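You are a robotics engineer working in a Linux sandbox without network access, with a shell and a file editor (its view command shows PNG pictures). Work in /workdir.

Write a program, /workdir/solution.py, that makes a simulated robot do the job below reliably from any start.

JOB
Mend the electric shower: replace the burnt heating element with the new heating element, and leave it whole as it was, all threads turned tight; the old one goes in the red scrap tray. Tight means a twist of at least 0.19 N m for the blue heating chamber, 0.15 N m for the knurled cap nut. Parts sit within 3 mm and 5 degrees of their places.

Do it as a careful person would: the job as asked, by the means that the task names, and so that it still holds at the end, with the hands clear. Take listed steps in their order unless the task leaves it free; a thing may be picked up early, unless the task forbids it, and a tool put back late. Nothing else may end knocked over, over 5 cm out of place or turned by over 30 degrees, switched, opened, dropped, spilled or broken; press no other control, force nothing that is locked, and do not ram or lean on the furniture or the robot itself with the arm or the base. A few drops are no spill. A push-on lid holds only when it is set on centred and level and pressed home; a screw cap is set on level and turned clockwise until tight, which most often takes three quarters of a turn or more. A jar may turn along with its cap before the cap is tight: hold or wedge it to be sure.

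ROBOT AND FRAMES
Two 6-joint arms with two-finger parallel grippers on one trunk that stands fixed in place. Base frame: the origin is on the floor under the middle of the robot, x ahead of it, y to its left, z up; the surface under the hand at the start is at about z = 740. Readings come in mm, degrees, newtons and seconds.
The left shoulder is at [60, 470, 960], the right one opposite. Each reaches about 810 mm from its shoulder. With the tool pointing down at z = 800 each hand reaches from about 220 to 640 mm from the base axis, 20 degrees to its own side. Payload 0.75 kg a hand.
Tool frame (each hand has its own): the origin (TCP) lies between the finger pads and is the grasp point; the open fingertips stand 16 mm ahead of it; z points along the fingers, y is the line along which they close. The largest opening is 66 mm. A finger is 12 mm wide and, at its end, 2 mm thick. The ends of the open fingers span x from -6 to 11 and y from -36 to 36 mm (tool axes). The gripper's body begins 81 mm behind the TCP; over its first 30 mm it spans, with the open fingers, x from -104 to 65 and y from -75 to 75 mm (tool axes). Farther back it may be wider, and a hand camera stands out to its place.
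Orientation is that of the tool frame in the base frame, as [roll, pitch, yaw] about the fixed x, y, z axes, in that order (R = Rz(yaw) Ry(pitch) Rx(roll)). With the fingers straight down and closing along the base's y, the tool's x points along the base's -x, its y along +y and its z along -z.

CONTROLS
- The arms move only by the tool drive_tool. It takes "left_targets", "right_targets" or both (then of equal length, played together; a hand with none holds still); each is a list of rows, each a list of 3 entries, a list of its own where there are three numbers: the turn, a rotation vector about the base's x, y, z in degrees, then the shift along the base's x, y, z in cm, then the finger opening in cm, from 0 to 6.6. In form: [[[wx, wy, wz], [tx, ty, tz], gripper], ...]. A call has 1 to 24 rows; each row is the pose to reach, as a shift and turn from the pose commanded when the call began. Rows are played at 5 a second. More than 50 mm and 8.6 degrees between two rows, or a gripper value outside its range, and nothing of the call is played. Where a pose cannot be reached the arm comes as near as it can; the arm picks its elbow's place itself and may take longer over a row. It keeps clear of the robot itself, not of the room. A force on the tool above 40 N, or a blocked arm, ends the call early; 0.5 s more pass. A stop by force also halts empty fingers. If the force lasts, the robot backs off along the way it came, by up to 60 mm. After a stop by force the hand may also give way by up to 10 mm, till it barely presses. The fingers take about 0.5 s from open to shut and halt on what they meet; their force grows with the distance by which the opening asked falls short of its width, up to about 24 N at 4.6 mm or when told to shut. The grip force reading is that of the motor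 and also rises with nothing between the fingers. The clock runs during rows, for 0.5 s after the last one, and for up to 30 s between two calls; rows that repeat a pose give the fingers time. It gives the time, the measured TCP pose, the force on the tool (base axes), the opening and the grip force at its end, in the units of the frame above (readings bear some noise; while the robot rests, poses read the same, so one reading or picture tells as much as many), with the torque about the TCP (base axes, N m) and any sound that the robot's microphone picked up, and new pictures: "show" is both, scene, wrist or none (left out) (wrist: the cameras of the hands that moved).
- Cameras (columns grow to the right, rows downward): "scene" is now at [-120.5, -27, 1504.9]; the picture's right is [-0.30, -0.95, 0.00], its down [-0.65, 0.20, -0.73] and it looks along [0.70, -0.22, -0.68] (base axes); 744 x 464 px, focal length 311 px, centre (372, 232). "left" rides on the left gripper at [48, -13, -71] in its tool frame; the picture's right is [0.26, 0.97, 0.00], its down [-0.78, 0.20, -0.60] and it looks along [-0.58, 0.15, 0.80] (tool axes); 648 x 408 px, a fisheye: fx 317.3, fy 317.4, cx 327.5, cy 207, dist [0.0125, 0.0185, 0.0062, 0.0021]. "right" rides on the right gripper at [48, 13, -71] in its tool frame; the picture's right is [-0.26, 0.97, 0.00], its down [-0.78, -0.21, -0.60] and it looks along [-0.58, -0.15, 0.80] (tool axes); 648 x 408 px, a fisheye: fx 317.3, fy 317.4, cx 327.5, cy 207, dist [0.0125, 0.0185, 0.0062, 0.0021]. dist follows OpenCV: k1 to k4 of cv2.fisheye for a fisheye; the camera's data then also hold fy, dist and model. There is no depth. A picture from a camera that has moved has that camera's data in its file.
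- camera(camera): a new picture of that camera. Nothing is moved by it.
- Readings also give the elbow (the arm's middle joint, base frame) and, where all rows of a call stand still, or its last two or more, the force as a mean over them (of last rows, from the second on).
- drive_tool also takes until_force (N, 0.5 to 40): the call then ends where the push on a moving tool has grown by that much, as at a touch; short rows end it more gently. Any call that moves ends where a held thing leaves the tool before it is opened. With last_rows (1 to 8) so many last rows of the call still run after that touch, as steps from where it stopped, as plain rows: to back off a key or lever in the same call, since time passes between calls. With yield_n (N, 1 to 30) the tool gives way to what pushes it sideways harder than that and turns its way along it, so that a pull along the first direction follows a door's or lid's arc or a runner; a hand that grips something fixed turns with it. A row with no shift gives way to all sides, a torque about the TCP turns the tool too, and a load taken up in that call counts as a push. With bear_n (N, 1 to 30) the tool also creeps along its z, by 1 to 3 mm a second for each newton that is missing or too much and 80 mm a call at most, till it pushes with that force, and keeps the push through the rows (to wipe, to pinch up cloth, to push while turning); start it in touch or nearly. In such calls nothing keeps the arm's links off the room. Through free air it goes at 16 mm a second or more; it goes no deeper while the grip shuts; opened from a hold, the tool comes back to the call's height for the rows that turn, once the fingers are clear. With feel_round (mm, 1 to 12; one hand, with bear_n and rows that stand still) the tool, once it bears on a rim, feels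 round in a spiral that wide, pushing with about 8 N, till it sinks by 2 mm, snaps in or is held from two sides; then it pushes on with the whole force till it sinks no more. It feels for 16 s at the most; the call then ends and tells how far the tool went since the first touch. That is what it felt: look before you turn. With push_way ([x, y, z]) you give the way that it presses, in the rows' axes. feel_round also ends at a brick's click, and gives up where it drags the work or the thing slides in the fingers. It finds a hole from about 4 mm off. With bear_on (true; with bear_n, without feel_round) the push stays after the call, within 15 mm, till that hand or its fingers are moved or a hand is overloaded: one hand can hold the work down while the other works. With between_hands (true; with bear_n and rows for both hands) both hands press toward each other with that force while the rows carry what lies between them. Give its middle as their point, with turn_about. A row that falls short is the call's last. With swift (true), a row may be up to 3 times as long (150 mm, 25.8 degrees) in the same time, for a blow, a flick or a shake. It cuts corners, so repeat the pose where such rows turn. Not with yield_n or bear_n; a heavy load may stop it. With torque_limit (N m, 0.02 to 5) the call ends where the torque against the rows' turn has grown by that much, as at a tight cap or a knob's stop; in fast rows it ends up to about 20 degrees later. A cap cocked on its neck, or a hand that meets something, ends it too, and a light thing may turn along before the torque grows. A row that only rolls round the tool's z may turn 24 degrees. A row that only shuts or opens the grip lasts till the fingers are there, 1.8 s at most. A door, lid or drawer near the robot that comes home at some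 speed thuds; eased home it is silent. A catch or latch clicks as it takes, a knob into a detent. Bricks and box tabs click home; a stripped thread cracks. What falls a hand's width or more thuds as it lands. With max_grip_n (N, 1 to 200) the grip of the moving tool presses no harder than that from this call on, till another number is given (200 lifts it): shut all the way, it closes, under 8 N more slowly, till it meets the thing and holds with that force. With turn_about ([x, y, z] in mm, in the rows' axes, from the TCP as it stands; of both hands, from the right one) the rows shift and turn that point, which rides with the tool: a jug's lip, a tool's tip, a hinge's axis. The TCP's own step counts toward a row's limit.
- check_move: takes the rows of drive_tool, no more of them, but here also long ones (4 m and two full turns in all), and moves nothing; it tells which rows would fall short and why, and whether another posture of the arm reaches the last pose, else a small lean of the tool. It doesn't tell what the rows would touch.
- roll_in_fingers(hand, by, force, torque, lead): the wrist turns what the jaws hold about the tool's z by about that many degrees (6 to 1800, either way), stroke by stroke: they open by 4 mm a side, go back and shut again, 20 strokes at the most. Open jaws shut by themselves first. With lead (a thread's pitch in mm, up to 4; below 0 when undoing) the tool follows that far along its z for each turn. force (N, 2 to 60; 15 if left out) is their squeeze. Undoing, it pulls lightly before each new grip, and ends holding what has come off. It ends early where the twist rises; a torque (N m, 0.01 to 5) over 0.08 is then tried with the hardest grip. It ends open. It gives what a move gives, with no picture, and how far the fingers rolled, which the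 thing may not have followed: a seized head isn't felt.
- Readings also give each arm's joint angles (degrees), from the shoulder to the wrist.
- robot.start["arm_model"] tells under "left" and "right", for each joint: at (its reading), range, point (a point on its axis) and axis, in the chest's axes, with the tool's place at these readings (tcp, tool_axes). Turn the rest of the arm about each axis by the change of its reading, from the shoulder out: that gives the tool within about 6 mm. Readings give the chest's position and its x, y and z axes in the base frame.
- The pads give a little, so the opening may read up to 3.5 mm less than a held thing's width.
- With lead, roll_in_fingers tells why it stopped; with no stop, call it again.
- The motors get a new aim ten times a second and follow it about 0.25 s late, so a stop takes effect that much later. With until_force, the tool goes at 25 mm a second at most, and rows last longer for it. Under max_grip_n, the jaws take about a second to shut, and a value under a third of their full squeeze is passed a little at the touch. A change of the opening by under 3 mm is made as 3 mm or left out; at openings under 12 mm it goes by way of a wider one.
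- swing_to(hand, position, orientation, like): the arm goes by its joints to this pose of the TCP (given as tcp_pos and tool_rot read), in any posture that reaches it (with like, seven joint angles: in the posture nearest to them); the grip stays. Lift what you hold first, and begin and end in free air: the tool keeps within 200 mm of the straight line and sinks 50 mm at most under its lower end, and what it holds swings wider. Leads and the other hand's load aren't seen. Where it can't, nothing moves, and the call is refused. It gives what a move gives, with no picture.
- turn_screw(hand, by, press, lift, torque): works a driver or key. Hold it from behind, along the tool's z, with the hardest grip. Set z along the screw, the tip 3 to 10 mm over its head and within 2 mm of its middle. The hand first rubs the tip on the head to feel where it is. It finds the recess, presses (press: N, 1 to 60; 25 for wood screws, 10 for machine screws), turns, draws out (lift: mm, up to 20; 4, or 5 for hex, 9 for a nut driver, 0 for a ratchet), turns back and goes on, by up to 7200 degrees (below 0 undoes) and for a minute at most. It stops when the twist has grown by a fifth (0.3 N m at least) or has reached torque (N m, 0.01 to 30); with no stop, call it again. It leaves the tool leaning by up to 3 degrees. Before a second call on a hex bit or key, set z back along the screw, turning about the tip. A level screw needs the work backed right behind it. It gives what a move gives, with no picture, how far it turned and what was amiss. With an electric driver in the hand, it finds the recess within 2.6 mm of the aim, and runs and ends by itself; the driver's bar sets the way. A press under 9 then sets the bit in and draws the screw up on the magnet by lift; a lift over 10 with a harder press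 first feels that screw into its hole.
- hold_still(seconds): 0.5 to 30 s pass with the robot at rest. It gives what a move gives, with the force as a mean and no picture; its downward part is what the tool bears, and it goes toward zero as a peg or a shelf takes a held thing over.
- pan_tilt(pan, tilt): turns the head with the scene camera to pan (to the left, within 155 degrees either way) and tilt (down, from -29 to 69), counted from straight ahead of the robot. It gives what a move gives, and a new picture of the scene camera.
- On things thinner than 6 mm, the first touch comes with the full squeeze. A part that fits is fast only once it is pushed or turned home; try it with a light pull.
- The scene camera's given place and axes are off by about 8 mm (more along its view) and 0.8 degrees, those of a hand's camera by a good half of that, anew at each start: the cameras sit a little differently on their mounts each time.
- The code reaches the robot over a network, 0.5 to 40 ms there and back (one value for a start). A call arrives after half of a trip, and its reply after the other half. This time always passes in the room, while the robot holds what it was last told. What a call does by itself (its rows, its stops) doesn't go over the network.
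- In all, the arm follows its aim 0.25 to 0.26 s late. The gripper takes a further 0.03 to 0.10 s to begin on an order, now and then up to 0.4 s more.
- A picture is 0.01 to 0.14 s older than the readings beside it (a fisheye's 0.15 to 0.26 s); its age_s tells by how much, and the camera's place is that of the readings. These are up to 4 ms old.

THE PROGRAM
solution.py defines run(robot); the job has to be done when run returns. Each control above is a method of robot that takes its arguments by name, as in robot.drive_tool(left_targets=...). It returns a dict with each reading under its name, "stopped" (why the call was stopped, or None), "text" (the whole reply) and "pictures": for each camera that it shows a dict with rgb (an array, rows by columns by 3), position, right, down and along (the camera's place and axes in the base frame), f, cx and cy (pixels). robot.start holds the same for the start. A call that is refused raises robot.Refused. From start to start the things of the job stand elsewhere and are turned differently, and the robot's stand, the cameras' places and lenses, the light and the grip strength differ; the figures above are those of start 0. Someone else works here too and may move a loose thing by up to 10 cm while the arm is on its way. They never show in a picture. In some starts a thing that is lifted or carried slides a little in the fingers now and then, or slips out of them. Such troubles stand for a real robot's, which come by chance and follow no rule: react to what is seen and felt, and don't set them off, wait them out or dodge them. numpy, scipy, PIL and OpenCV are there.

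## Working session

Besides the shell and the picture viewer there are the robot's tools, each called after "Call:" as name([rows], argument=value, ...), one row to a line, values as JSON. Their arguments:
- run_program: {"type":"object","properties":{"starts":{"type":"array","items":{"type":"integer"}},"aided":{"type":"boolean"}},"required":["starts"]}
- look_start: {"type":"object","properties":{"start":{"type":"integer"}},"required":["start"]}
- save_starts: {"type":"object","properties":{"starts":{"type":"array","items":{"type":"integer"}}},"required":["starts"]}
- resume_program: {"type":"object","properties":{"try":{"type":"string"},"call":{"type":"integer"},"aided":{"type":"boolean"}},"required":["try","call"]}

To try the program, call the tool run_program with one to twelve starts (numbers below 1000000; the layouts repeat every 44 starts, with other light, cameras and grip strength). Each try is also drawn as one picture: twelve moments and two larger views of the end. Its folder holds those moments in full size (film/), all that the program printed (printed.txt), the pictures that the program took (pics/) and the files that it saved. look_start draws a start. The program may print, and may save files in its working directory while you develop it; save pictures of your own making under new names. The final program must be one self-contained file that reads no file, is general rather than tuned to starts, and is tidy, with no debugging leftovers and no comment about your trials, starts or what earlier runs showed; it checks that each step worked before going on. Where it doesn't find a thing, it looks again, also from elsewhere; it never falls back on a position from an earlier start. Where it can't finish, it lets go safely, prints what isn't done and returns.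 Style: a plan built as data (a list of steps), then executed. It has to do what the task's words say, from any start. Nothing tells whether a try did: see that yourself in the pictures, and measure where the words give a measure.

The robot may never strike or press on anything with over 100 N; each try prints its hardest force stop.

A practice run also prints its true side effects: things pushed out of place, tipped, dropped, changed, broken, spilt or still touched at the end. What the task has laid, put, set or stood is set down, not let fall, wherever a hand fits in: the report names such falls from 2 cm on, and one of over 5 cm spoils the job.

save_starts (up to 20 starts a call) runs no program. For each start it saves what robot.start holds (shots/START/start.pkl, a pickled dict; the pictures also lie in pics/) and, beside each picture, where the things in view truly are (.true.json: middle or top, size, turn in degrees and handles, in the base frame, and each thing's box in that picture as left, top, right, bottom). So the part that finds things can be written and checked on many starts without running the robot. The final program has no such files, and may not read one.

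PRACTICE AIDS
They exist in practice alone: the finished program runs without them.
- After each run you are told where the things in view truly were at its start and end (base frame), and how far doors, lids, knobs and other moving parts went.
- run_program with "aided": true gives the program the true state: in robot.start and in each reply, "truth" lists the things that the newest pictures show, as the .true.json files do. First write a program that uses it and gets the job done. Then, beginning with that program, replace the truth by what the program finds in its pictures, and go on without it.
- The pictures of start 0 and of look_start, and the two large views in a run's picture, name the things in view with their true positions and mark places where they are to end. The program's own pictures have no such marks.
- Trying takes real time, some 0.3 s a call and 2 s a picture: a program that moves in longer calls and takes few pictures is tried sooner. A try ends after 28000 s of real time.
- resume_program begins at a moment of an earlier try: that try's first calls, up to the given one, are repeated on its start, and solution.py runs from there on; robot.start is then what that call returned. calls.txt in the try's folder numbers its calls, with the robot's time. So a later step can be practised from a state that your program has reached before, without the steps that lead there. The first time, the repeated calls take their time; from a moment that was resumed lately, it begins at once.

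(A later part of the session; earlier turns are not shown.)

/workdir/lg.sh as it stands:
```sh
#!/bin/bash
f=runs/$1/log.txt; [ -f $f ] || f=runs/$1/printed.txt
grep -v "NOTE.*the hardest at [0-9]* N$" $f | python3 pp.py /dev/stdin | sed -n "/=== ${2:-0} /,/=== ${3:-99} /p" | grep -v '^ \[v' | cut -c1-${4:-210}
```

```bash
cd /workdir && cat src/h_job.py src/dbg.py
```

```text
# ---------------------------------------------------------------- the job

STROKE_END = 160.0
# Height over the plate's holes, roll, outward lean and sideways lean of the tool.
PLATE_VIEWS = ((95, 0, 0, 0), (80, -75, 0, 0), (80, 0, 0, 18), (80, 0, 15, 0), (80, 0, 0, -18), (80, 75, 0, 0),
               (70, 0, 0, 0), (120, 0, 25, 0), (120, 50, 0, 0), (120, -50, 0, 0))


class Job(Hands):
    """The steps of the repair. Each starts from whatever state the parts are in, so it can be repeated."""

    def __init__(self, robot):
        self.nut = Nut("cap nut", NUT, tone=(-0.1, 0, 0.05))
        self.plate = Plate("spray plate", PLATE, tone=(0.3, 0.45, 0.55))
        self.chamber = Chamber("heating chamber", CHAMBER, tone=(-0.3, 0.15, 0.45))
        self.burnt = Element("burnt element", ELEMENT, tone=(-0.5, -0.45, -0.4))
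        self.new = Element("new element", ELEMENT, tone=(0.25, 0.35, 0.35))
        super().__init__(robot, [self.burnt, self.new, self.chamber, self.plate, self.nut])

    # ---- getting to know the bench

    def place_shower(self, pose):
        self.base.pose = self.socket.pose = pose
        for part in (self.burnt, self.chamber, self.plate, self.nut):
            part.pose, part.fitted = self.seat_of(part), True

    def find_the_shower(self):
        self.clear_hands()
        for pan, tilt in ((8, 54), (30, 56), (-15, 50)):
            view = self.scene(self.robot.pan_tilt(pan=pan, tilt=tilt))
            pose = find_shower(view)
            if pose is not None:
                self.place_shower(pose)
                self.tray.pose = find_tray(view)
                self.bench.read(view)
                return
        raise Trouble("the shower is not in sight")

    def plate_view(self, arm, holes, height, roll, lean, side):
        """Tool pose for a look at the plate; from afar it leans more, rolled round so that its camera looks down."""
        for extra in (0, 15, 30, 42):
            rolled = np.copysign(150 - 0.6 * abs(roll), roll + side) if extra > 15 else roll
            tool = arm.facing(holes[:3, 3] + height * UP, rolled, lean + extra)
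            tool[:3, :3] = turn(side * level(heading(tool[:3, 3] - arm.shoulder))) @ tool[:3, :3]
            if norm(gap(tool, arm.within_reach(tool, 8))[:2]) < 95:
                break
        return arm.within_reach(tool, 8)

    def calibrate_on_plate(self, arm):
        """Look at the plate from several sides and fit the errors of an arm to that; gives the plate's pose or None."""
        plate, sightings = self.plate, []
        holes = plate.pose @ plate.holes
        for attitude in PLATE_VIEWS:
            tool = self.plate_view(arm, holes, *attitude)
            if len(sightings) < 7 and self.rate(arm, tool, OPEN, back=0 * UP) < np.inf:
                self.reach_out(arm, tool)
                view = arm.look()
                pose = plate.sight([view], [holes @ inv(plate.holes)], 24 if sightings else 36, None)[0]
                if pose is not None:
                    sightings.append((view, inv(view.pose) @ pose @ plate.holes))
                if pose is not None and len(sightings) == 1:
                    holes = frame(rot_z(heading(pose[:, 0])), np.r_[(pose @ plate.holes)[:2, 3], holes[2, 3]])
        return calibrate(arm, sightings, holes) @ inv(plate.holes) if len(sightings) >= 4 else None

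    def measure_the_shower(self):
        """The plate's holes place the shower exactly and calibrate the left arm."""
        pose = self.calibrate_on_plate(self.left)
        if pose is None:
            raise Trouble("the spray plate cannot be made out")
        self.plate.yaw, shift = heading(pose[:, 0]), (pose[:3, 3] - self.base.pose[:3, 3]) * [1, 1, 0]
        print("shower at", desc(pose), "shift", shift)  # DEBUG
        self.scene_shift += shift
        self.place_shower(shifted(self.base.pose, shift))
        self.survey()

    def match_the_right_arm(self):
        """Where the right hand can see the plate too, calibrate it so that it agrees with the left."""
        pose = self.calibrate_on_plate(self.right)
        if pose is not None:
            self.right.stand = self.plate.pose @ inv(pose)
            print("right stand", desc(self.right.stand), gap(pose, self.plate.pose))  # DEBUG

    # ---- taking apart

    def set_aside(self, part, may_wait=False):
        """Get a part, from the shower or wherever it is, to stand where the left hand can take it from above."""
        left, right = self.arms
        from_above = self.cheapest_grip(left, part, part.grips()[::2])
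        for _ in range(7):
            if part.pose is None:
                self.find(part)
            if part.fitted and part.pitch:
                self.unscrew(part)
                self.set_down(Route(0, left, (), True, later=from_above), part.opening)
                continue
            if part.pose[2, 2] > 0.99 and not self.over_shower(part, part.pose) and from_above(part.pose) < np.inf:
                return
            raising, flat = part.raising_grips(), part.flat_grips()
            to_raise, to_shift = (self.cheapest_grip(left, part, grips)
                                  for grips in (raising, sorted(flat, key=lambda grip: grip.cost)[:2]))
            routes = [Route(0, left, raising, True, later=from_above),
                      Route(25, left, flat, False, later=to_raise),
                      Route(30, right, [] if part.lying else raising, True, later=from_above),
                      Route(45, right, flat, False, later=lambda pose: min(to_raise(pose), 25 + to_shift(pose)))]
            if not self.transfer(part, routes):
                if may_wait:
                    return
                if not part.fitted:
                    part.pose = None
                raise Trouble(f"no hand can get at the {part.name}")
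        raise Trouble(f"the {part.name} will not stand")

    def regrip(self, part, angle):
        """Open, wind the wrist to an angle, and take the part on its thread again."""
        arm = self.left
        tool = arm.wound(carry(part.pose, [0, 0, part.grip]), angle)
        arm.grip(part.opening)
        if norm(gap(arm.pose, tool)[:3]) > 12:
            self.reach_out(arm, raised(tool, HOVER))
            arm.settle(arm.within_reach(raised(tool, HOVER)), 1.5, 4)
            self.come_down(arm, tool, 1.8, 2.2)
        else:
            arm.roll(angle)
            self.check(arm)
            arm.settle(tool, 1.8, 2.2)
        self.shut_on(arm, part, part.width)

    def comes_off(self, part):
        """A light pull on the part that the left hand grips on its thread."""
        arm = self.left
        start = arm.pose
        pull = np.clip(norm((start[:3, 3] - arm.shoulder)[:2]) / 45, 6.5, 11)
        arm.follow(arm.line(raised(start, pull), 4), free=False)
        rise = arm.pose[2, 3] - start[2, 3]
        st(arm, f"   pulled {rise:.1f}")  # DEBUG
        if arm.width < 6:
            arm.load = None
            part.lose(self.seat_of(part))
            raise Trouble(f"the {part.name} slipped from the fingers")
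        if not arm.stopped and rise > 3.5 and rise + arm.force[2] > -2:
            return True
        arm.relax()
        return False

    def unscrew(self, part):
        """Turn a part off its thread and lift it clear."""
        arm, rise = self.left, part.pitch * 2 * STROKE_END / 360
        for _ in range(part.turns + 5):
            self.regrip(part, -STROKE_END)
            hold = inv(arm.pose) @ part.pose
            arm.roll(STROKE_END, sink=-rise)
            self.check(arm)
            to_go = self.seat_of(part)[2, 3] + part.pitch * part.turns - part.pose[2, 3] - rise
            part.pose = raised(part.pose, rise + min(0, to_go))
            if to_go < part.pitch and self.comes_off(part):
                part.pose = arm.pose @ hold
                self.take_hold(arm, part)
                self.lift(arm)
                return
        raise Trouble(f"the {part.name} does not come off")

    def note_the_socket(self):
        """The burnt element shows how the pins stand."""
        arm, part, yaws = self.left, self.burnt, []
        for roll in (0, 80, -80):
            self.reach_out(arm, arm.facing(part.pose[:3, 3] + 85 * UP, roll))
            pose = part.sight_at_rest(arm.look(), [part.swung(yaw) for yaw in range(0, 180, 6)], 1.5, 0.3)
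            yaws += [] if pose is None else [heading(pose[:, 0])]
            for yaw in yaws[:-1]:
                if abs(wrap(yaws[-1] - yaw, 180)) < 6:
                    part.yaw = self.new.yaw = yaw + wrap(yaws[-1] - yaw, 180) / 2
                    part.pose = self.seat_of(part)
                    return
        raise Trouble("the burnt element cannot be made out")

    def in_tray(self, part):
        return self.tray.pose is not None and distance_to(TRAY_HOLLOW, carry(inv(self.tray.pose), part.middle())) < -3

    def scrap(self, part):
        """Put a part in the tray, and see that it lies there."""
        left, right = self.arms
        for _ in range(5):
            if part.pose is None:
                self.find(part)
            if self.in_tray(part):
                part.lose()
                view = self.look_for(part, np.r_[part.last_seen[:2], BENCH + TRAY_FLOOR], 18)
                if view is None:
                    raise Trouble(f"the {part.name} is not where it was put")
                if not self.place_tray(view):
                    self.survey()
                if self.in_tray(part):
                    return
            if self.tray.pose is None:
                self.survey()
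            if self.tray.pose is None:
                raise Trouble("the tray is not in sight")
            grips, standing = (part.flat_grips(), False) if part.lying else (part.grips((0, 15, 30, 45, 55)), True)
            routes = [Route(0, left, grips, standing, True),
                      Route(60, right, [] if part.fitted else grips, standing, True),
                      Route(120, left, grips, standing, later=self.cheapest_grip(right, part, grips[:48:5]))]
            if not self.transfer(part, routes):
                raise Trouble(f"no hand gets the {part.name} to the tray")
        raise Trouble(f"the {part.name} does not stay in the tray")

    # ---- putting together

    def aligned(self, part, seat, hold):
        """Tool pose that has a part, held so, on a seat; for a thread, upright and wound back."""
        if not part.pitch:
            return seat @ inv(hold)
        tool = self.left.wound(seat[:3, 3], STROKE_END)
        return shifted(tool, seat[:3, 3] - (tool @ hold)[:3, 3])

    def fetch(self, part):
        """Take up a part and bring it over its seat; gives the seat, turned as suits the hand."""
        arm, options = self.left, [(np.inf, None, None)]
        self.set_aside(part)
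        for grip, yaw in product(part.grips(), (0, 180) if part is self.new else (0,)):
            seat = self.seat_of(part) @ frame(rot_z(yaw))
            tool = self.aligned(part, seat, inv(grip.tool))
            cost = self.rate_grip(arm, part, part.pose, grip) + self.rate(arm, tool, grip.opening, [part], 0 * UP)
            if cost < np.inf:
                options.append((cost + abs(arm.solve(tool)[5] - arm.solve(part.pose @ grip.tool)[5]) / 25, grip, seat))
        _, grip, seat = cheapest(options)
        if grip is None:
            raise Trouble(f"the {part.name} cannot be brought to the shower")
        self.pick_up(arm, part, grip)
        self.reach_out(arm, raised(self.aligned(part, seat, part.hold), self.above_shower() - seat[2, 3]))
        return seat

    def set_on(self, part):
        """Fetch a part and lower it onto its seat, or the start of its thread; the hand keeps hold of it."""
        arm, seat, threaded = self.left, self.fetch(part), part.pitch * part.turns

        def is_on():
            return (arm.pose @ part.hold)[2, 3] < seat[2, 3] + threaded + 3.5 and arm.width > 6

        for _ in range(3):
            if not self.measure_hold(arm) or part.pitch and slope(part.hold) > 4:
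                raise Trouble(f"the {part.name} lies askew in the fingers")
            tool = self.aligned(part, seat, part.hold)
            arm.settle(arm.within_reach(raised(tool, arm.pose[2, 3] - tool[2, 3])), 1.5, 4, 3)
            self.move(arm, raised(tool, part.meets + 9), step=5, until_force=10)
            arm.settle(raised(tool, part.meets + 3.5), 0.6, 2.2)
            st(arm, f"   over {tool[:3, 3]}")  # DEBUG
            arm.lower(raised(tool, threaded), part.meets - threaded, 6)
            st(arm, f"   on {tool[2, 3] + threaded:.1f}")  # DEBUG
            if not is_on():
                self.measure_hold(arm)
            if not is_on():
                arm.play([arm.command] * 3, bear_n=8, feel_round=3)
                st(arm, f"   felt")  # DEBUG
            if is_on():
                return
            self.move(arm, raised(tool, part.meets + 16), step=6)
        raise Trouble(f"the {part.name} does not go on")

    def leave(self, part):
        """Let go of a part that is home and rise clear; if it does not sit right, take it off again."""
        arm, seat = self.left, self.seat_of(part)
        self.let_go(arm, part, part.opening, seat)
        part.fitted = True
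        self.move(arm, arm.wound(seat[:3, 3] + (part.grip + HOVER + 5) * UP, arm.joints[5]), step=12)

        def sits_right():
            return pose is not None and np.abs(pose[:3, 3] - seat[:3, 3]).max() < 2.5 and slope(pose) < 3.5

        view = arm.look()
        pose = part.sight([view], [seat], 0, [2, 2, 3, 2, 2, 4])[0]
        print("   seated?", None if pose is None else gap(seat, pose))  # DEBUG
        if not sits_right():
            views = self.second_view(part, part.middle(), view)
            pose = part.sight(views, [seat, raised(seat, 5)], 6, [2, 2, 3, 4, 4, 4])[0]
            print("   seated??", None if pose is None else gap(seat, pose))  # DEBUG
        if pose is not None and not sits_right():
            part.pose = pose
            self.set_aside(part)
            raise Trouble(f"the {part.name} did not sit right")

    def plug_in(self, part):
        arm = self.left
        arm.snapped = False
        self.set_on(part)
        arm.bear(24)
        if not arm.snapped:
            arm.bear(32)
        st(arm, f"   pressed {arm.snapped}")  # DEBUG
        self.leave(part)

    def lay_on(self, part):
        self.set_on(part)
        self.leave(part)

    def tighten(self, part):
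        """Turn on in small steps till the twist is there; tells whether it came before the wrist's end."""
        arm = self.left
        for _ in range(20):
            if arm.joints[5] < 3 - STROKE_END:
                break
            arm.roll(arm.command[5] - 2.5)
            st(arm, f"   tighten {arm.joints[5]:.1f}")  # DEBUG
            if arm.torque[2] > part.tight:
                return True
        return False

    def screw_on(self, part):
        """Screw a part on, briskly while its thread is known to have turns to go, and tighten it."""
        arm, seat = self.left, self.seat_of(part)
        if part.pose is None:
            self.find(part)
        if part.fitted:
            height, brisk = part.pose[2, 3] - seat[2, 3], 0
            self.regrip(part, STROKE_END)
            self.take_hold(arm, part)
        else:
            height, brisk = part.pitch * part.turns, part.turns * 360 - 50
            self.set_on(part)
        arm.bear(5)
        for stroke in range(part.turns + 6):
            if stroke:
                self.regrip(part, STROKE_END)
            start = arm.joints[5]
            for end, step in ((np.clip(start - brisk, -STROKE_END, start), 22), (-STROKE_END, 8), (-STROKE_END, 8)):
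                if arm.joints[5] - end > 5 and not (arm.stopped and arm.joints[5] < start - 1):
                    arm.roll(end, step, part.pitch * (arm.joints[5] - end) / 360, torque_limit=0.15)
            st(arm, f"   stroke to {arm.joints[5]:.1f}")  # DEBUG
            tight = bool(arm.stopped) and self.tighten(part)
            if tight:
                print("   turns left", (brisk + 50 - start + arm.joints[5]) / 360)  # DEBUG
                self.leave(part)
                return
            height, brisk = height - part.pitch * (start - arm.joints[5]) / 360, brisk - (start - arm.joints[5])
            if not stroke and self.comes_off(part):
                raise Trouble(f"the {part.name} did not catch its thread")
            arm.load, part.pose, part.fitted = None, raised(seat, max(0, height)), True
        self.set_aside(part)
        raise Trouble(f"the {part.name} does not come tight")

    def clear_hands(self):
        for arm in self.arms:
            self.park(arm)


def attempt(job, title, step, details):
    """Try a step a few times, with the hands freed after each failure; tells whether it worked."""
    for _ in range(8):
        try:
            step(*details)
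            return True
        except (Trouble, job.robot.Refused) as trouble:
            print(f"trouble ({title}): {trouble}")
            job.recover()
    return False


def run(robot):
    robot = Proxy(robot)  # DEBUG
    job = Job(robot)
    plan = [
        ("find the shower", job.find_the_shower, ()),
        ("measure the shower", job.measure_the_shower, ()),
        ("match the right arm to the left", job.match_the_right_arm, ()),
        ("stand the new element ready", job.set_aside, (job.new, True)),
        ("take off the cap nut", job.set_aside, (job.nut,)),
        ("take off the spray plate", job.set_aside, (job.plate,)),
        ("take off the heating chamber", job.set_aside, (job.chamber,)),
        ("see how the burnt element sits", job.note_the_socket, ()),
        ("put the burnt element in the scrap tray", job.scrap, (job.burnt,)),
        ("plug in the new element", job.plug_in, (job.new,)),
        ("screw on the heating chamber", job.screw_on, (job.chamber,)),
        ("set on the spray plate", job.lay_on, (job.plate,)),
        ("screw on the cap nut", job.screw_on, (job.nut,)),
        ("take the hands clear", job.clear_hands, ()),
    ]
    first = resume(job, robot)  # DEBUG
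    for number, (title, step, details) in enumerate(plan):
        if number < first: continue  # DEBUG
        if checkpoint(job, robot, number, title): return  # DEBUG
        if not attempt(job, title, step, details):
            print("not done:", "; ".join(title for title, _, _ in plan[number:]))
            attempt(job, *plan[-1])
            return
        print("done:", title)
    print(SPENT)  # DEBUG
import pickle, time, os
SPENT = {}
import builtins
def print(*a, file=None, **k):
    if file is not None: return builtins.print(*a, file=file, **k)
    s = ' '.join(str(x) for x in a)
    if OFFLINE or s.startswith(('trouble', 'not done')): builtins.print(s[:230 if OFFLINE else 110])
    if not OFFLINE: builtins.print(s, file=open('log.txt', 'a'))
OFFLINE = False
np.set_printoptions(precision=2, suppress=True, linewidth=220)
KEPT = [0]
TAG = ['']
RESUME = None
def keep(view, arm=None):
    KEPT[0] += 1
    d = dict(view.__dict__); d.pop('arm', None)
    if arm is not None:
        d.update(hand=arm.hand, offsets=arm.offsets, mount=arm.mount, given_mount=arm.given_mount, truth=arm.reply.get('truth'), t=arm.reply['t'], hold=None if arm.load is None else arm.load.hold)
    print(f'   [v{KEPT[0]:03d}]')
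    pickle.dump(d, open(f'v{KEPT[0]:03d}_{TAG[0]}.pkl', 'wb'))
def desc(T): return '-' if T is None else f"p{T[:3,3]} z{T[:3,2]} yaw{heading(T[:,0]):.1f}"
def st(a, tag=''):
    r = a.reply; P = a.pose
    print(f"{tag} t={r['t']} {a.hand} p{P[:3,3]} tilt{P[:2,2]*57.3} F{a.force} T{a.torque} w{a.width}", (r['stopped'] or '')[:60])
    tru(r)
def extra(r):
    skip = ('t:', 'left_', 'right_', 'chest', 'head pan', 'left joints', 'right joints', 'stops so far')
    return ' | '.join(l for l in r['text'].split('\n') if not l.startswith(skip))
LAST = {}
def tru(r):
    for t in r.get('truth') or []:
        if any(n in t['name'] for n in ('nut', 'plate', 'chamber', 'element', 'tray')):
            s = f"{t.get('centre')} yaw {t.get('yaw')} tilt {t.get('tilt')}"
            if LAST.get(t['name']) != s: LAST[t['name']] = s; print('      T', t['name'], s)
def trace(a, n, options):
    r = a.reply; P = a.pose; e = extra(r)
    with open('trace.txt', 'a') as f:
        print(f"#{a.robot.n} t={r['t']} {a.hand[0]} n{n} {options or ''} p{P[:3,3]} z{P[:3,2]} j{np.round(a.joints,1)} lag{a.joints-a.command} F{a.force} T{a.torque} w{a.width} {e}", file=f)
    if e and 'as much as was asked' not in e and 'amount asked' not in e or 'ound' in e.replace('round',''): print('   NOTE', r['t'], e[:250])
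class Proxy:
    """Counts calls so that a try can be resumed."""
    def __init__(s, robot): s.robot, s.n, s.start, s.Refused = robot, 0, robot.start, robot.Refused
    def __getattr__(s, name):
        f = getattr(s.robot, name)
        def g(**k):
            t0 = time.time(); r = f(**k); s.n += 1; s.t = r.get('t')
            e = SPENT.setdefault(name, [0, 0.0]); e[0] += 1; e[1] += round(time.time() - t0, 2)
            return r
        return g
def dump_state(job):
    plain = lambda o, skip: {k: v for k, v in o.__dict__.items() if k not in skip}
    return dict(arms={a.hand: plain(a, ('robot', 'load', 'reply')) for a in job.arms},
                things={t.name: {k: v for k, v in t.__dict__.items() if k in ('pose', 'fitted', 'hold', 'last_seen', 'yaw')} for t in job.bench.things},
                bench=plain(job.bench, ('things', 'tones', 'view', 'first_view')), shift=job.scene_shift,
                views=[v and plain(v, ('tones',)) for v in (job.bench.first_view, job.bench.view)])
def put_state(job, d):
    for a in job.arms: a.__dict__.update(d['arms'][a.hand])
    for t in job.bench.things: t.__dict__.update(d['things'][t.name])
    job.bench.__dict__.update(d['bench']); job.scene_shift = d['shift']
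    def mk(x):
        if x is None: return None
        v = View.__new__(View); v.__dict__.update(x); return v
    job.bench.first_view, job.bench.view = map(mk, d['views'])
def checkpoint(job, robot, number, title):
    TAG[0] = f's{number:02d}'
    pickle.dump(dict(dump_state(job), n=robot.n, kept=KEPT[0], number=number), open(f'state_{number:02d}.pkl', 'wb'))
    print(f'=== {number} {title}: call {robot.n} t={robot.__dict__.get("t")} cpu={time.process_time():.0f}')
    return number >= STOP
STOP = 99
def resume(job, robot):
    if RESUME is None: return 0
    d = pickle.load(open(RESUME, 'rb')); put_state(job, d); robot.n = d['n']; KEPT[0] = d['kept']
    return d['number']
```

Call:
run_program(starts=[37,38,39,40,41,42,43,6,17,18,29,13])

```text
start 37: the program ran to its end; ended at 641 s after 436 calls; force stops 0; side effects: none; picture: runs/025_start37/film.png
truly, at the start (base frame, mm): grey spray plate middle [425.0, 45.0, 840.0], turned -90.0 degrees; new heating element middle [296.0, 35.0, 749.0], turned -48.0 degrees; knurled cap nut middle [425.0, 45.0, 868.0], turned -90.0 degrees; scrap top [390.0, -108.0, 744.0], turned -76.0 degrees; red scrap tray middle [390.0, -108.0, 752.0], turned -76.0 degrees; notched timber block middle [310.0, -400.0, 765.0], turned -86.0 degrees; leaflet middle [678.0, 102.0, 873.0], turned -102.0 degrees
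truly, at the end (base frame, mm): grey spray plate middle [425.0, 44.0, 840.0], turned -91.0 degrees; knurled cap nut middle [425.0, 45.0, 868.0], turned 169.0 degrees; burnt heating element middle [391.0, -112.0, 767.0], turned -161.0 degrees; scrap top [390.0, -108.0, 744.0], turned -76.0 degrees; notched timber block middle [310.0, -400.0, 765.0], turned -86.0 degrees; punched steel stud middle [465.0, -440.0, 757.0], turned -3.0 degrees; yellow conduit middle [394.0, -635.0, 762.0], turned -90.0 degrees; head track middle [310.0, -660.0, 755.0], turned -92.0 degrees; red grommet middle [480.0, -360.0, 749.0], turned -90.0 degrees
trouble (stand the new element ready): the new element is not where it was

start 38: the program ran to its end; ended at 668 s after 433 calls; force stops 0; side effects: none; picture: runs/025_start38/film.png
truly, at the start (base frame, mm): grey spray plate middle [475.0, 195.0, 840.0], turned -90.0 degrees; new heating element middle [436.0, 67.0, 749.0], turned -161.0 degrees; knurled cap nut middle [475.0, 195.0, 868.0], turned -90.0 degrees; scrap top [401.0, -35.0, 744.0], turned -103.0 degrees; red scrap tray middle [401.0, -35.0, 752.0], turned -103.0 degrees; notched timber block middle [360.0, -250.0, 765.0], turned -86.0 degrees; leaflet middle [672.0, 174.0, 873.0], turned -96.0 degrees; red grommet middle [530.0, -210.0, 749.0], turned -90.0 degrees
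truly, at the end (base frame, mm): grey spray plate middle [476.0, 195.0, 840.0], turned -94.0 degrees; knurled cap nut middle [475.0, 195.0, 868.0], turned -140.0 degrees; burnt heating element middle [372.0, -33.0, 767.0], turned -121.0 degrees; scrap top [401.0, -35.0, 744.0], turned -103.0 degrees; head track middle [360.0, -510.0, 755.0], turned -92.0 degrees; yellow conduit middle [444.0, -485.0, 762.0], turned -90.0 degrees; notched timber block middle [360.0, -250.0, 765.0], turned -86.0 degrees; punched steel stud middle [515.0, -290.0, 757.0], turned -3.0 degrees

start 39: the program ran to its end; ended at 862 s after 532 calls; force stops 0; side effects: none; picture: runs/025_start39/film.png
truly, at the start (base frame, mm): grey spray plate middle [375.0, -5.0, 840.0], turned -90.0 degrees; new heating element middle [324.0, 147.0, 749.0], turned -102.0 degrees; knurled cap nut middle [375.0, -5.0, 868.0], turned -90.0 degrees; scrap top [397.0, -192.0, 744.0], turned 131.0 degrees; red scrap tray middle [397.0, -192.0, 752.0], turned 131.0 degrees; leaflet middle [622.0, -99.0, 873.0], turned -82.0 degrees
truly, at the end (base frame, mm): grey spray plate middle [374.0, -5.0, 840.0], turned -91.0 degrees; knurled cap nut middle [375.0, -5.0, 868.0], turned -155.0 degrees; burnt heating element middle [398.0, -193.0, 767.0], turned 180.0 degrees; scrap top [397.0, -192.0, 744.0], turned 131.0 degrees; notched timber block middle [260.0, -450.0, 765.0], turned -86.0 degrees; punched steel stud middle [415.0, -490.0, 757.0], turned -3.0 degrees; red grommet middle [430.0, -410.0, 749.0], turned -90.0 degrees; yellow conduit middle [344.0, -685.0, 762.0], turned -90.0 degrees; head track middle [260.0, -710.0, 755.0], turned -92.0 degrees; red scrap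 tray middle [397.0, -192.0, 752.0], turned 131.0 degrees
trouble (take off the heating chamber): the heating chamber is nowhere to be seen

start 40: the program ran to its end; ended at 719 s after 463 calls; force stops 0; side effects: none; picture: runs/025_start40/film.png
truly, at the start (base frame, mm): grey spray plate middle [425.0, 95.0, 840.0], turned -90.0 degrees; new heating element middle [403.0, -72.0, 749.0], turned 71.0 degrees; knurled cap nut middle [425.0, 95.0, 868.0], turned -90.0 degrees; scrap top [297.0, 50.0, 744.0], turned -2.0 degrees; red scrap tray middle [297.0, 50.0, 752.0], turned -2.0 degrees; notched timber block middle [310.0, -350.0, 765.0], turned -86.0 degrees; red grommet middle [480.0, -310.0, 749.0], turned -90.0 degrees; leaflet middle [661.0, 15.0, 873.0], turned -99.0 degrees; punched steel stud middle [465.0, -390.0, 757.0], turned -3.0 degrees
truly, at the end (base frame, mm): grey spray plate middle [425.0, 95.0, 840.0], turned -91.0 degrees; knurled cap nut middle [425.0, 95.0, 868.0], turned 124.0 degrees; burnt heating element middle [295.0, 51.0, 767.0], turned 179.0 degrees; scrap top [297.0, 50.0, 744.0], turned -2.0 degrees; notched timber block middle [310.0, -350.0, 765.0], turned -86.0 degrees; yellow conduit middle [394.0, -585.0, 762.0], turned -90.0 degrees; head track middle [310.0, -610.0, 755.0], turned -92.0 degrees; punched steel stud middle [465.0, -390.0, 757.0], turned -3.0 degrees; red grommet middle [480.0, -310.0, 749.0], turned -90.0 degrees
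trouble (stand the new element ready): the new element slipped from the fingers

start 41: the program ran to its end; ended at 625 s after 403 calls; force stops 0; side effects: none; picture: runs/025_start41/film.png
truly, at the start (base frame, mm): grey spray plate middle [425.0, 145.0, 840.0], turned -90.0 degrees; new heating element middle [361.0, 52.0, 749.0], turned 94.0 degrees; knurled cap nut middle [425.0, 145.0, 868.0], turned -90.0 degrees; scrap top [344.0, -93.0, 744.0], turned -25.0 degrees; red scrap tray middle [344.0, -93.0, 752.0], turned -25.0 degrees; leaflet middle [631.0, 47.0, 873.0], turned -97.0 degrees; notched timber block middle [310.0, -300.0, 765.0], turned -86.0 degrees; red grommet middle [480.0, -260.0, 749.0], turned -90.0 degrees; punched steel stud middle [465.0, -340.0, 757.0], turned -3.0 degrees
truly, at the end (base frame, mm): grey spray plate middle [426.0, 144.0, 840.0], turned -90.0 degrees; knurled cap nut middle [425.0, 145.0, 868.0], turned -158.0 degrees; burnt heating element middle [342.0, -91.0, 767.0], turned -179.0 degrees; scrap top [344.0, -93.0, 744.0], turned -25.0 degrees; head track middle [310.0, -560.0, 755.0], turned -92.0 degrees; yellow conduit middle [394.0, -535.0, 762.0], turned -90.0 degrees; notched timber block middle [310.0, -300.0, 765.0], turned -86.0 degrees; punched steel stud middle [465.0, -340.0, 757.0], turned -3.0 degrees; red grommet middle [480.0, -260.0, 749.0], turned -90.0 degrees

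start 42: the program ran to its end; ended at 646 s after 412 calls; force stops 0; side effects: none; picture: runs/025_start42/film.png
truly, at the start (base frame, mm): grey spray plate middle [475.0, 145.0, 840.0], turned -90.0 degrees; new heating element middle [400.0, 49.0, 749.0], turned 113.0 degrees; knurled cap nut middle [475.0, 145.0, 868.0], turned -90.0 degrees; scrap top [522.0, -89.0, 744.0], turned -109.0 degrees; red scrap tray middle [522.0, -89.0, 752.0], turned -109.0 degrees; notched timber block middle [360.0, -300.0, 765.0], turned -86.0 degrees; red grommet middle [530.0, -260.0, 749.0], turned -90.0 degrees; punched steel stud middle [515.0, -340.0, 757.0], turned -3.0 degrees
truly, at the end (base frame, mm): grey spray plate middle [476.0, 144.0, 840.0], turned -90.0 degrees; knurled cap nut middle [475.0, 145.0, 868.0], turned 148.0 degrees; burnt heating element middle [491.0, -80.0, 767.0], turned -160.0 degrees; scrap top [523.0, -90.0, 744.0], turned -109.0 degrees; head track middle [360.0, -560.0, 755.0], turned -92.0 degrees; yellow conduit middle [444.0, -535.0, 762.0], turned -90.0 degrees; notched timber block middle [360.0, -300.0, 765.0], turned -86.0 degrees; punched steel stud middle [515.0, -340.0, 757.0], turned -3.0 degrees; red grommet middle [530.0, -260.0, 749.0], turned -90.0 degrees

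start 43: the program ran to its end; ended at 763 s after 512 calls; force stops 0; side effects: none; picture: runs/025_start43/film.png
truly, at the start (base frame, mm): grey spray plate middle [475.0, 95.0, 840.0], turned -90.0 degrees; new heating element middle [437.0, -32.0, 749.0], turned 48.0 degrees; knurled cap nut middle [475.0, 95.0, 868.0], turned -90.0 degrees; scrap top [455.0, -164.0, 744.0], turned -49.0 degrees; red scrap tray middle [455.0, -164.0, 752.0], turned -49.0 degrees; notched timber block middle [360.0, -350.0, 765.0], turned -86.0 degrees; red grommet middle [530.0, -310.0, 749.0], turned -90.0 degrees; punched steel stud middle [515.0, -390.0, 757.0], turned -3.0 degrees; leaflet middle [702.0, 189.0, 873.0], turned -88.0 degrees
truly, at the end (base frame, mm): grey spray plate middle [476.0, 94.0, 840.0], turned -90.0 degrees; knurled cap nut middle [475.0, 95.0, 868.0], turned -93.0 degrees; burnt heating element middle [452.0, -163.0, 767.0], turned -180.0 degrees; scrap top [455.0, -164.0, 744.0], turned -49.0 degrees; notched timber block middle [360.0, -350.0, 765.0], turned -86.0 degrees; head track middle [360.0, -610.0, 755.0], turned -92.0 degrees; yellow conduit middle [444.0, -585.0, 762.0], turned -90.0 degrees; punched steel stud middle [515.0, -390.0, 757.0], turned -3.0 degrees; red grommet middle [530.0, -310.0, 749.0], turned -90.0 degrees
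trouble (stand the new element ready): the new element is not where it was

start 6: the program ran to its end; ended at 818 s after 512 calls; force stops 0; side effects: none; picture: runs/025_start6/film.png
truly, at the start (base frame, mm): grey spray plate middle [269.0, 262.0, 840.0], turned -45.0 degrees; new heating element middle [275.0, 45.0, 749.0], turned -46.0 degrees; knurled cap nut middle [269.0, 262.0, 868.0], turned -45.0 degrees; scrap top [402.0, 97.0, 744.0], turned -3.0 degrees; leaflet middle [476.0, 413.0, 873.0], turned -53.0 degrees; head track middle [686.0, -318.0, 755.0], turned -47.0 degrees; notched timber block middle [502.0, -134.0, 765.0], turned -41.0 degrees; red scrap tray middle [402.0, 97.0, 752.0], turned -3.0 degrees
truly, at the end (base frame, mm): grey spray plate middle [269.0, 261.0, 840.0], turned -42.0 degrees; knurled cap nut middle [269.0, 262.0, 868.0], turned -164.0 degrees; burnt heating element middle [402.0, 98.0, 767.0], turned 178.0 degrees; scrap top [402.0, 97.0, 744.0], turned -3.0 degrees; leaflet middle [476.0, 413.0, 873.0], turned -53.0 degrees
trouble (take off the cap nut): the fingers missed the cap nut
trouble (take off the cap nut): the fingers missed the cap nut
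trouble (take off the cap nut): the fingers missed the cap nut

start 17: the program ran to its end; ended at 374 s after 203 calls; force stops 0; side effects: none; picture: runs/025_start17/film.png
truly, at the start (base frame, mm): grey spray plate middle [375.0, -5.0, 840.0], turned -90.0 degrees; new heating element middle [294.0, -129.0, 749.0], turned -66.0 degrees; knurled cap nut middle [375.0, -5.0, 868.0], turned -90.0 degrees; scrap top [353.0, -262.0, 744.0], turned -1.0 degrees; red scrap tray middle [353.0, -262.0, 752.0], turned -1.0 degrees; leaflet middle [620.0, 30.0, 873.0], turned -81.0 degrees; red grommet middle [430.0, -410.0, 749.0], turned -90.0 degrees; notched timber block middle [260.0, -450.0, 765.0], turned -86.0 degrees; punched steel stud middle [415.0, -490.0, 757.0], turned -3.0 degrees
truly, at the end (base frame, mm): grey spray plate middle [375.0, -5.0, 840.0], turned -90.0 degrees; new heating element middle [411.0, 164.0, 763.0], turned 113.0 degrees; blue heating chamber middle [375.0, -5.0, 828.0], turned -90.0 degrees; knurled cap nut middle [389.0, 234.0, 750.0], turned -95.0 degrees; scrap top [353.0, -262.0, 744.0], turned -1.0 degrees; notched timber block middle [260.0, -450.0, 765.0], turned -86.0 degrees; punched steel stud middle [415.0, -490.0, 757.0], turned -3.0 degrees; red grommet middle [430.0, -410.0, 749.0], turned -90.0 degrees; yellow conduit middle [344.0, -685.0, 762.0], turned -90.0 degrees; red scrap tray middle [353.0, -262.0, 752.0], turned -1.0 degrees; head track middle [260.0, -710.0, 755.0], turned -92.0 degrees
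trouble (take off the spray plate): no hand can get at the spray plate
trouble (take off the spray plate): no hand can get at the spray plate
trouble (take off the spray plate): no hand can get at the spray plate
trouble (take off the spray plate): no hand can get at the spray plate
trouble (take off the spray plate): no hand can get at the spray plate
trouble (take off the spray plate): no hand can get at the spray plate
trouble (take off the spray plate): no hand can get at the spray plate
trouble (take off the spray plate): no hand can get at the spray plate
not done: take off the spray plate; take off the heating chamber; see how the burnt element sits; put the burn

start 18: the program ran to its end; ended at 689 s after 439 calls; force stops 0; side effects: none; picture: runs/025_start18/film.png
truly, at the start (base frame, mm): grey spray plate middle [475.0, 145.0, 840.0], turned -90.0 degrees; new heating element middle [375.0, -28.0, 749.0], turned -51.0 degrees; knurled cap nut middle [475.0, 145.0, 868.0], turned -90.0 degrees; scrap top [547.0, -136.0, 744.0], turned -81.0 degrees; notched timber block middle [360.0, -300.0, 765.0], turned -86.0 degrees; red scrap tray middle [547.0, -136.0, 752.0], turned -81.0 degrees; red grommet middle [530.0, -260.0, 749.0], turned -90.0 degrees; punched steel stud middle [515.0, -340.0, 757.0], turned -3.0 degrees; leaflet middle [749.0, 204.0, 873.0], turned -88.0 degrees
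truly, at the end (base frame, mm): grey spray plate middle [476.0, 145.0, 840.0], turned -90.0 degrees; knurled cap nut middle [475.0, 145.0, 868.0], turned 150.0 degrees; burnt heating element middle [548.0, -138.0, 767.0], turned 180.0 degrees; scrap top [547.0, -136.0, 744.0], turned -81.0 degrees; head track middle [360.0, -560.0, 755.0], turned -92.0 degrees; yellow conduit middle [444.0, -535.0, 762.0], turned -90.0 degrees; notched timber block middle [360.0, -300.0, 765.0], turned -86.0 degrees; punched steel stud middle [515.0, -340.0, 757.0], turned -3.0 degrees; red grommet middle [530.0, -260.0, 749.0], turned -90.0 degrees

start 29: the program ran to its end; ended at 922 s after 609 calls; force stops 0; side effects: none; picture: runs/025_start29/film.png
truly, at the start (base frame, mm): grey spray plate middle [525.0, 195.0, 840.0], turned -90.0 degrees; new heating element middle [390.0, 141.0, 749.0], turned 158.0 degrees; knurled cap nut middle [525.0, 195.0, 868.0], turned -90.0 degrees; scrap top [533.0, 14.0, 744.0], turned 105.0 degrees; notched timber block middle [410.0, -250.0, 765.0], turned -86.0 degrees; red scrap tray middle [533.0, 14.0, 752.0], turned 105.0 degrees; red grommet middle [580.0, -210.0, 749.0], turned -90.0 degrees
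truly, at the end (base frame, mm): grey spray plate middle [525.0, 195.0, 840.0], turned -92.0 degrees; knurled cap nut middle [525.0, 195.0, 868.0], turned -40.0 degrees; burnt heating element middle [535.0, 13.0, 767.0], turned -160.0 degrees; scrap top [533.0, 14.0, 744.0], turned 105.0 degrees; head track middle [410.0, -510.0, 755.0], turned -92.0 degrees; yellow conduit middle [494.0, -485.0, 762.0], turned -90.0 degrees; notched timber block middle [410.0, -250.0, 765.0], turned -86.0 degrees; punched steel stud middle [565.0, -290.0, 757.0], turned -3.0 degrees
trouble (stand the new element ready): the new element slipped from the fingers
trouble (screw on the heating chamber): the heating chamber is not where it was

start 13: the program ran to its end; ended at 663 s after 319 calls; force stops 1, the hardest at 46 N; side effects: none; picture: runs/025_start13/film.png
truly, at the start (base frame, mm): grey spray plate middle [375.0, -5.0, 840.0], turned -90.0 degrees; new heating element middle [262.0, 45.0, 749.0], turned -21.0 degrees; knurled cap nut middle [375.0, -5.0, 868.0], turned -90.0 degrees; scrap top [316.0, -173.0, 744.0], turned -156.0 degrees; red scrap tray middle [316.0, -173.0, 752.0], turned -156.0 degrees; red grommet middle [430.0, -410.0, 749.0], turned -90.0 degrees; notched timber block middle [260.0, -450.0, 765.0], turned -86.0 degrees; leaflet middle [604.0, -2.0, 873.0], turned -82.0 degrees
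truly, at the end (base frame, mm): grey spray plate middle [341.0, 233.0, 758.0], turned -89.0 degrees; new heating element middle [262.0, 45.0, 749.0], turned -21.0 degrees; blue heating chamber middle [305.0, 126.0, 780.0], turned -34.0 degrees; knurled cap nut middle [379.0, 144.0, 750.0], turned -55.0 degrees; burnt heating element middle [310.0, -156.0, 767.0], turned -159.0 degrees; scrap top [316.0, -173.0, 744.0], turned -156.0 degrees; notched timber block middle [260.0, -450.0, 765.0], turned -86.0 degrees; punched steel stud middle [415.0, -490.0, 757.0], turned -3.0 degrees; red grommet middle [430.0, -410.0, 749.0], turned -90.0 degrees; yellow conduit middle [344.0, -685.0, 762.0], turned -90.0 degrees; head track middle [260.0, -710.0, 755.0], turned -92.0 degrees; red scrap tray middle [316.0, -173.0, 752.0], turned -156.0 degrees
trouble (stand the new element ready): the fingers did not get down beside the new element
trouble (plug in the new element): no hand can get at the new element
trouble (plug in the new element): no hand can get at the new element
trouble (plug in the new element): no hand can get at the new element
trouble (plug in the new element): no hand can get at the new element
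trouble (plug in the new element): no hand can get at the new element
trouble (plug in the new element): no hand can get at the new element
trouble (plug in the new element): no hand can get at the new element
trouble (plug in the new element): no hand can get at the new element
not done: plug in the new element; screw on the heating chamber; set on the spray plate; screw on the cap nut;
```

```bash
cd /workdir && ./lg.sh 025_start17 3 6 | head -60; cat tools.py | head -80
```

```text
=== 3 stand the new element ready: call 53 t=None cpu=4
tray 0.83 [352. -272.] 85.0
patches [(array([298., -138.]), -0.28, array([-0.11, -0.13, -0.1])), (array([572., -180.]), 0.17, array([-0.02, -0.02, 0.01])), (array([510., 208.]), 0.18, array([-0.04, -0.05, -0.01]))]
 sight new element [(0.78, 0.02), (0.78, 0.02), (0.56, -0.11), (0.49, -0.11), (0.45, 0.02)] p[310.41 -126.11 748.53] z[-0.92 -0.4 0.02] yaw-66.5
 choose new element 126.7 ('right', 45, 'p[290.29 -137.51 758.29] z[-0.2 0.46 -0.87] yaw-66.5', 66.0)
 sight new element [(0.74, 0.02), (0.74, 0.02), (0.71, 0.02)] p[310.81 -125.59 748.61] z[-0.92 -0.39 0.02] yaw-66.8
 gripped [1.01 -0.15 3.24] t=117.8 right p[291.64 -137.04 762.52] tilt[-11.18 26.28] F[-0.1 -1.2 -1.4] T[-0.01 -0.05 -0.07] w45.1
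 sight new element [(0.36, 0.02)] p[321.84 149.06 776.65] z[-0.95 0.33 0.02] yaw-109.0
 sight new element [(0.67, -0.02), (0.64, 0.01), (0.63, -0.01), (0.58, -0.04)] p[321.93 148.71 773.87] z[-0.93 0.37 -0.02] yaw-111.9
 hold changed by [0.74 1.67 -3.31 -5.4 -0.53 -1.76]
 set down [298.31 149.21 764.8] True t=133.3 right p[300.32 151.62 766.07] tilt[8.81 32.37] F[-0.6 -1.3 3.5] T[-0.1 -0.03 0.02] w45.1
 choose new element 38.0 ('left', 25, 'p[300.6 158.92 756.] z[0. -0. -1.] yaw160.0', 36.0)
 sight new element [(0.78, 0.02), (0.78, 0.02), (0.41, 0.02)] p[322.96 149.31 749.1] z[-0.95 0.31 0.02] yaw-108.0
 gripped [-0.06 -0.78 1.4] t=156.9 p[299.59 156.09 757.03] tilt[0.06 -0.19] F[0.8 0.2 -0.1] T[-0.03 -0.04 0.] w16.2
 sight new element [(0.11, 0.03)] p[300.63 123.42 780.46] z[0.76 0.65 0.03] yaw130.2
 sight new element [(0.32, 0.44), (0.3, 0.13), (0.28, 0.33), (0.28, 0.23), (0.28, 0.43)] p[298.29 121.54 763.38] z[0.68 0.59 0.44] yaw130.5
 set down [319.01 138.85 757.4] False t=172.1 p[321.47 138.89 761.5] tilt[0.13 -0.18] F[-4.4 6.2 22.3] T[0.17 -0.02 0.02] w16.5
tray 0.83 [352. -272.] 85.0
patches [(array([306., 136.]), -0.52, array([-0.1 , -0.13, -0.11]))]
 sight new element [(0.55, -0.11), (0.5, -0.11), (0.48, 0.02), (0.48, 1.0), (0.45, 0.02)] p[296.01 123.34 755.32] z[0.8 0.59 -0.11] yaw-143.6
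 sight new element [(0.77, -0.01), (0.76, -0.02), (0.76, 0.02), (0.76, -0.02), (0.75, -0.01)] p[299.31 122.12 749.11] z[0.77 0.64 -0.01] yaw129.9
 choose new element 14.8 ('left', 0, 'p[333.53 150.63 756.12] z[-0.54 -0.45 -0.71] yaw39.8', 38.0)
 sight new element [(0.6, -0.01), (0.47, -0.01), (0.45, -0.01)] p[298.64 123.82 749.33] z[0.77 0.64 -0.01] yaw130.0
 gripped [-0.42 0.62 1.53] t=218.4 p[332.4 153.01 758.62] tilt[-31.22 -25.96] F[1.9 -0.9 0.8] T[0.02 0.06 -0.02] w16.5
 sight new element [(0.56, 1.0)] p[405.97 153.47 769.61] z[-0.01 0.03 1.] yaw99.9
 hold changed by [0.6 -0.69 0.11 -1.68 -0.82 0.2]
 set down [399.27 152.7 784.44] True t=228.7 p[400.28 152.33 785.33] tilt[38.84 13.29] F[-2.6 2.9 5.9] T[0. 0.08 0.02] w16.3
done: stand the new element ready
=== 4 take off the cap nut: call 137 t=231.7 cpu=37
 pulled 1.5 t=299.3 p[373.06 -11.25 887.96] tilt[-0.39 0.8] F[1.6 -1.5 -20.9] T[-0.15 -0.06 -0.04] w34.2
 pulled 12.2 t=312.6 p[372.57 -10.43 898.37] tilt[-0.52 0.43] F[-0.6 0.1 -1.8] T[-0.03 -0.02 0.] w34.9
 sight cap nut [(0.78, 1.0)] p[390.07 227.99 773.4] z[0. 0. 1.] yaw-120.0
 hold changed by [0.41 0.13 0.33 -0.12 -0.1 -0.]
 set down [390.27 228.3 758.91] True t=324.7 p[390.29 228.46 758.29] tilt[0.18 0.14] F[-2.9 2.5 10.3] T[0.02 0.09 0.01] w34.9
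done: take off the cap nut
=== 5 take off the spray plate: call 186 t=327.7 cpu=38
 choose spray plate inf None
trouble (take off the spray plate): no hand can get at the spray plate
 choose spray plate inf None
trouble (take off the spray plate): no hand can get at the spray plate
 choose spray plate inf None
trouble (take off the spray plate): no hand can get at the spray plate
 choose spray plate inf None
trouble (take off the spray plate): no hand can get at the spray plate
 choose spray plate inf None
trouble (take off the spray plate): no hand can get at the spray plate
 choose spray plate inf None
trouble (take off the spray plate): no hand can get at the spray plate
 choose spray plate inf None
trouble (take off the spray plate): no hand can get at the spray plate
 choose spray plate inf None
trouble (take off the spray plate): no hand can get at the spray plate
not done: take off the spray plate; take off the heating chamber; see how the burnt element sits; put the burnt element in the scrap tray; plug in the new element; screw on the heating chamber; set on the spray
import sys,glob,os,importlib.util
src=''.join(open(f).read() for f in sorted(glob.glob('/workdir/src/[a-z]_*.py')))+open('/workdir/src/dbg.py').read()
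exec(src); OFFLINE=True
def lv(f):
    d=pickle.load(open(f,'rb')); v=View.__new__(View); v.__dict__.update(d); v.file=f
    if 'tool' not in d: v.tool=forward(v.hand,v.joints+v.offsets)
    return v
def lvs(pat): return [lv(f) for f in sorted(glob.glob(pat))]
def circ(r,z,n=120):
    a=np.arange(n)*2*np.pi/n; return np.c_[r*np.cos(a),r*np.sin(a),np.full(n,float(z))]
def rzmap(items,rs,zs,n=120):
    """items: (view, pose of the axis frame)"""
    M=np.zeros((len(zs),len(rs)));W=M.copy()
    a=np.arange(n)*2*np.pi/n
    for v,P in items:
        g=cv2.GaussianBlur(np.log(v.rgb.astype(np.float32)+20),(0,0),0.7)
        X=np.stack([rs[None,:,None]*np.cos(a)+0*zs[:,None,None],rs[None,:,None]*np.sin(a)+0*zs[:,None,None],zs[:,None,None]+0*rs[None,:,None]+0*a],-1)
        uv=v.pixels(carry(P,X)); t=np.roll(uv,-1,2)-np.roll(uv,1,2); nn=np.stack([t[...,1],-t[...,0]],-1); nn/=norm(nn,axis=-1,keepdims=True)+1e-9
        d=sample(g,uv+nn*0.7)-sample(g,uv-nn*0.7); d=ndimage.uniform_filter1d(d,7,axis=2,mode='wrap')
        ok=v.shows(uv); M+=(np.minimum(np.abs(d).max(-1),0.06)*ok).sum(2); W+=ok.sum(2)
    return M/np.maximum(W,1)
def showrz(M,rs,zs,out='m.png',k=3):
    im=cv2.applyColorMap(np.uint8(255*np.clip((M-np.percentile(M,20))/(M.max()-np.percentile(M,20)),0,1))[::-1],cv2.COLORMAP_TURBO); im=cv2.resize(im,None,fx=k,fy=k,interpolation=0)
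    for r in np.arange(np.ceil(rs[0]/5)*5,rs[-1],5): x=int((r-rs[0])/(rs[1]-rs[0])*k); cv2.putText(im,str(int(r)),(x-6,12),0,0.4,(255,255,255)); cv2.line(im,(x,14),(x,20),(255,255,255))
    for z in np.arange(np.ceil(zs[0]/5)*5,zs[-1],5): y=int((zs[-1]-z)/(zs[1]-zs[0])*k); cv2.putText(im,str(int(z)),(8,y+4),0,0.4,(255,255,255)); cv2.line(im,(0,y),(6,y),(255,255,255))
    cv2.imwrite(out,im)
    mx=(M==ndimage.maximum_filter(M,9)); pk=sorted([(M[i,j],rs[j],zs[i]) for i,j in zip(*np.nonzero(mx))],reverse=True)[:16]
    print(' '.join(f'(r{r:.1f} z{z:.1f} {m:.3f})' for m,r,z in pk))
def draw(v,sets=(),k=1.0,crop=None,flip=True,label=None):
    im=v.rgb[:,:,::-1].copy(); o=np.zeros(2)
    if crop is not None:
        c,h=crop; x0=int(np.clip(c[0]-h,0,im.shape[1]-2*h)); y0=int(np.clip(c[1]-h,0,im.shape[0]-2*h)); im=im[y0:y0+2*h,x0:x0+2*h]; o=np.array([x0,y0])
    im=cv2.resize(im,None,fx=k,fy=k,interpolation=cv2.INTER_CUBIC if k>=1 else cv2.INTER_AREA)
    for i,X in enumerate(sets):
        X=np.asarray(X); uv=v.pixels(X) if X.shape[-1]==3 else X
        for p in (uv.reshape(-1,2)-o+0.5)*k-0.5:
            if np.abs(p).max()<1e4: cv2.circle(im,(int(round(p[0]*16)),int(round(p[1]*16))),14,[(0,255,0),(0,0,255),(255,0,255),(255,255,0),(0,255,255)][i%5],-1,cv2.LINE_AA,4)
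    if flip and v.dist is not None: im=im[::-1,::-1].copy()
    cv2.putText(im,label or os.path.basename(getattr(v,'file','    '))[:-4],(4,14),0,0.5,(0,255,255),1)
    return im
def grid(ims,cols=2,out='m.png'):
    H=max(i.shape[0] for i in ims);W=max(i.shape[1] for i in ims)
    ims=[cv2.copyMakeBorder(i,0,H-i.shape[0],0,W-i.shape[1],0) for i in ims]
    while len(ims)%cols: ims.append(ims[0]*0)
    cv2.imwrite(out,np.vstack([np.hstack(ims[i:i+cols]) for i in range(0,len(ims),cols)]))
if __name__=='__main__':
    grid([draw(lv(f),k=float(sys.argv[2])) for f in sys.argv[3:]],int(sys.argv[1]))
def start(s): return pickle.load(open(f'/workdir/shots/{s}/start.pkl','rb'))
def truth(s):
    import json
    T={}
    for c in ('scene','left','right'):
        for t in json.load(open(f'/workdir/shots/{s}/pics/000_{c}.true.json'))['things']: T[t['name']]=t
    return T
def planpic(v,z=740,x=(150,800),y=(-450,600),res=1.5):
    X=np.stack(np.meshgrid(np.arange(x[1],x[0],-res),np.arange(y[1],y[0],-res),[z],indexing='ij'),-1)[:,:,0]
    uv=v.pixels(X); im=sample(v.rgb,uv)*v.shows(uv)[...,None]; im=im[:,:,::-1].astype(np.uint8).copy()
    for gx in range(200,x[1],100): cv2.putText(im,str(gx),(0,int((x[1]-gx)/res)),0,0.4,(0,255,255))
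    for gy in range(-400,y[1],100):
        cv2.putText(im,str(gy),(int((y[1]-gy)/res),10),0,0.4,(0,255,255))
        for gx in range(200,x[1],100): cv2.circle(im,(int((y[1]-gy)/res),int((x[1]-gx)/res)),1,(0,255,255),-1)
    return im

def fitdraw(v,shape,pose,k=2.5,h=70,label=None):
    p,w=outline(shape,v,pose); return draw(v,[carry(pose,p)],k=k,crop=(v.pixels(carry(pose,[0,0,shape[-1][3]/2])),h),label=label)

class NoRobot:
    def __init__(s, st): s.start = st
def loadjob(f, s=0):
    job = Job(NoRobot(start(s))); put_state(job, pickle.load(open(f, 'rb'))); return job
```

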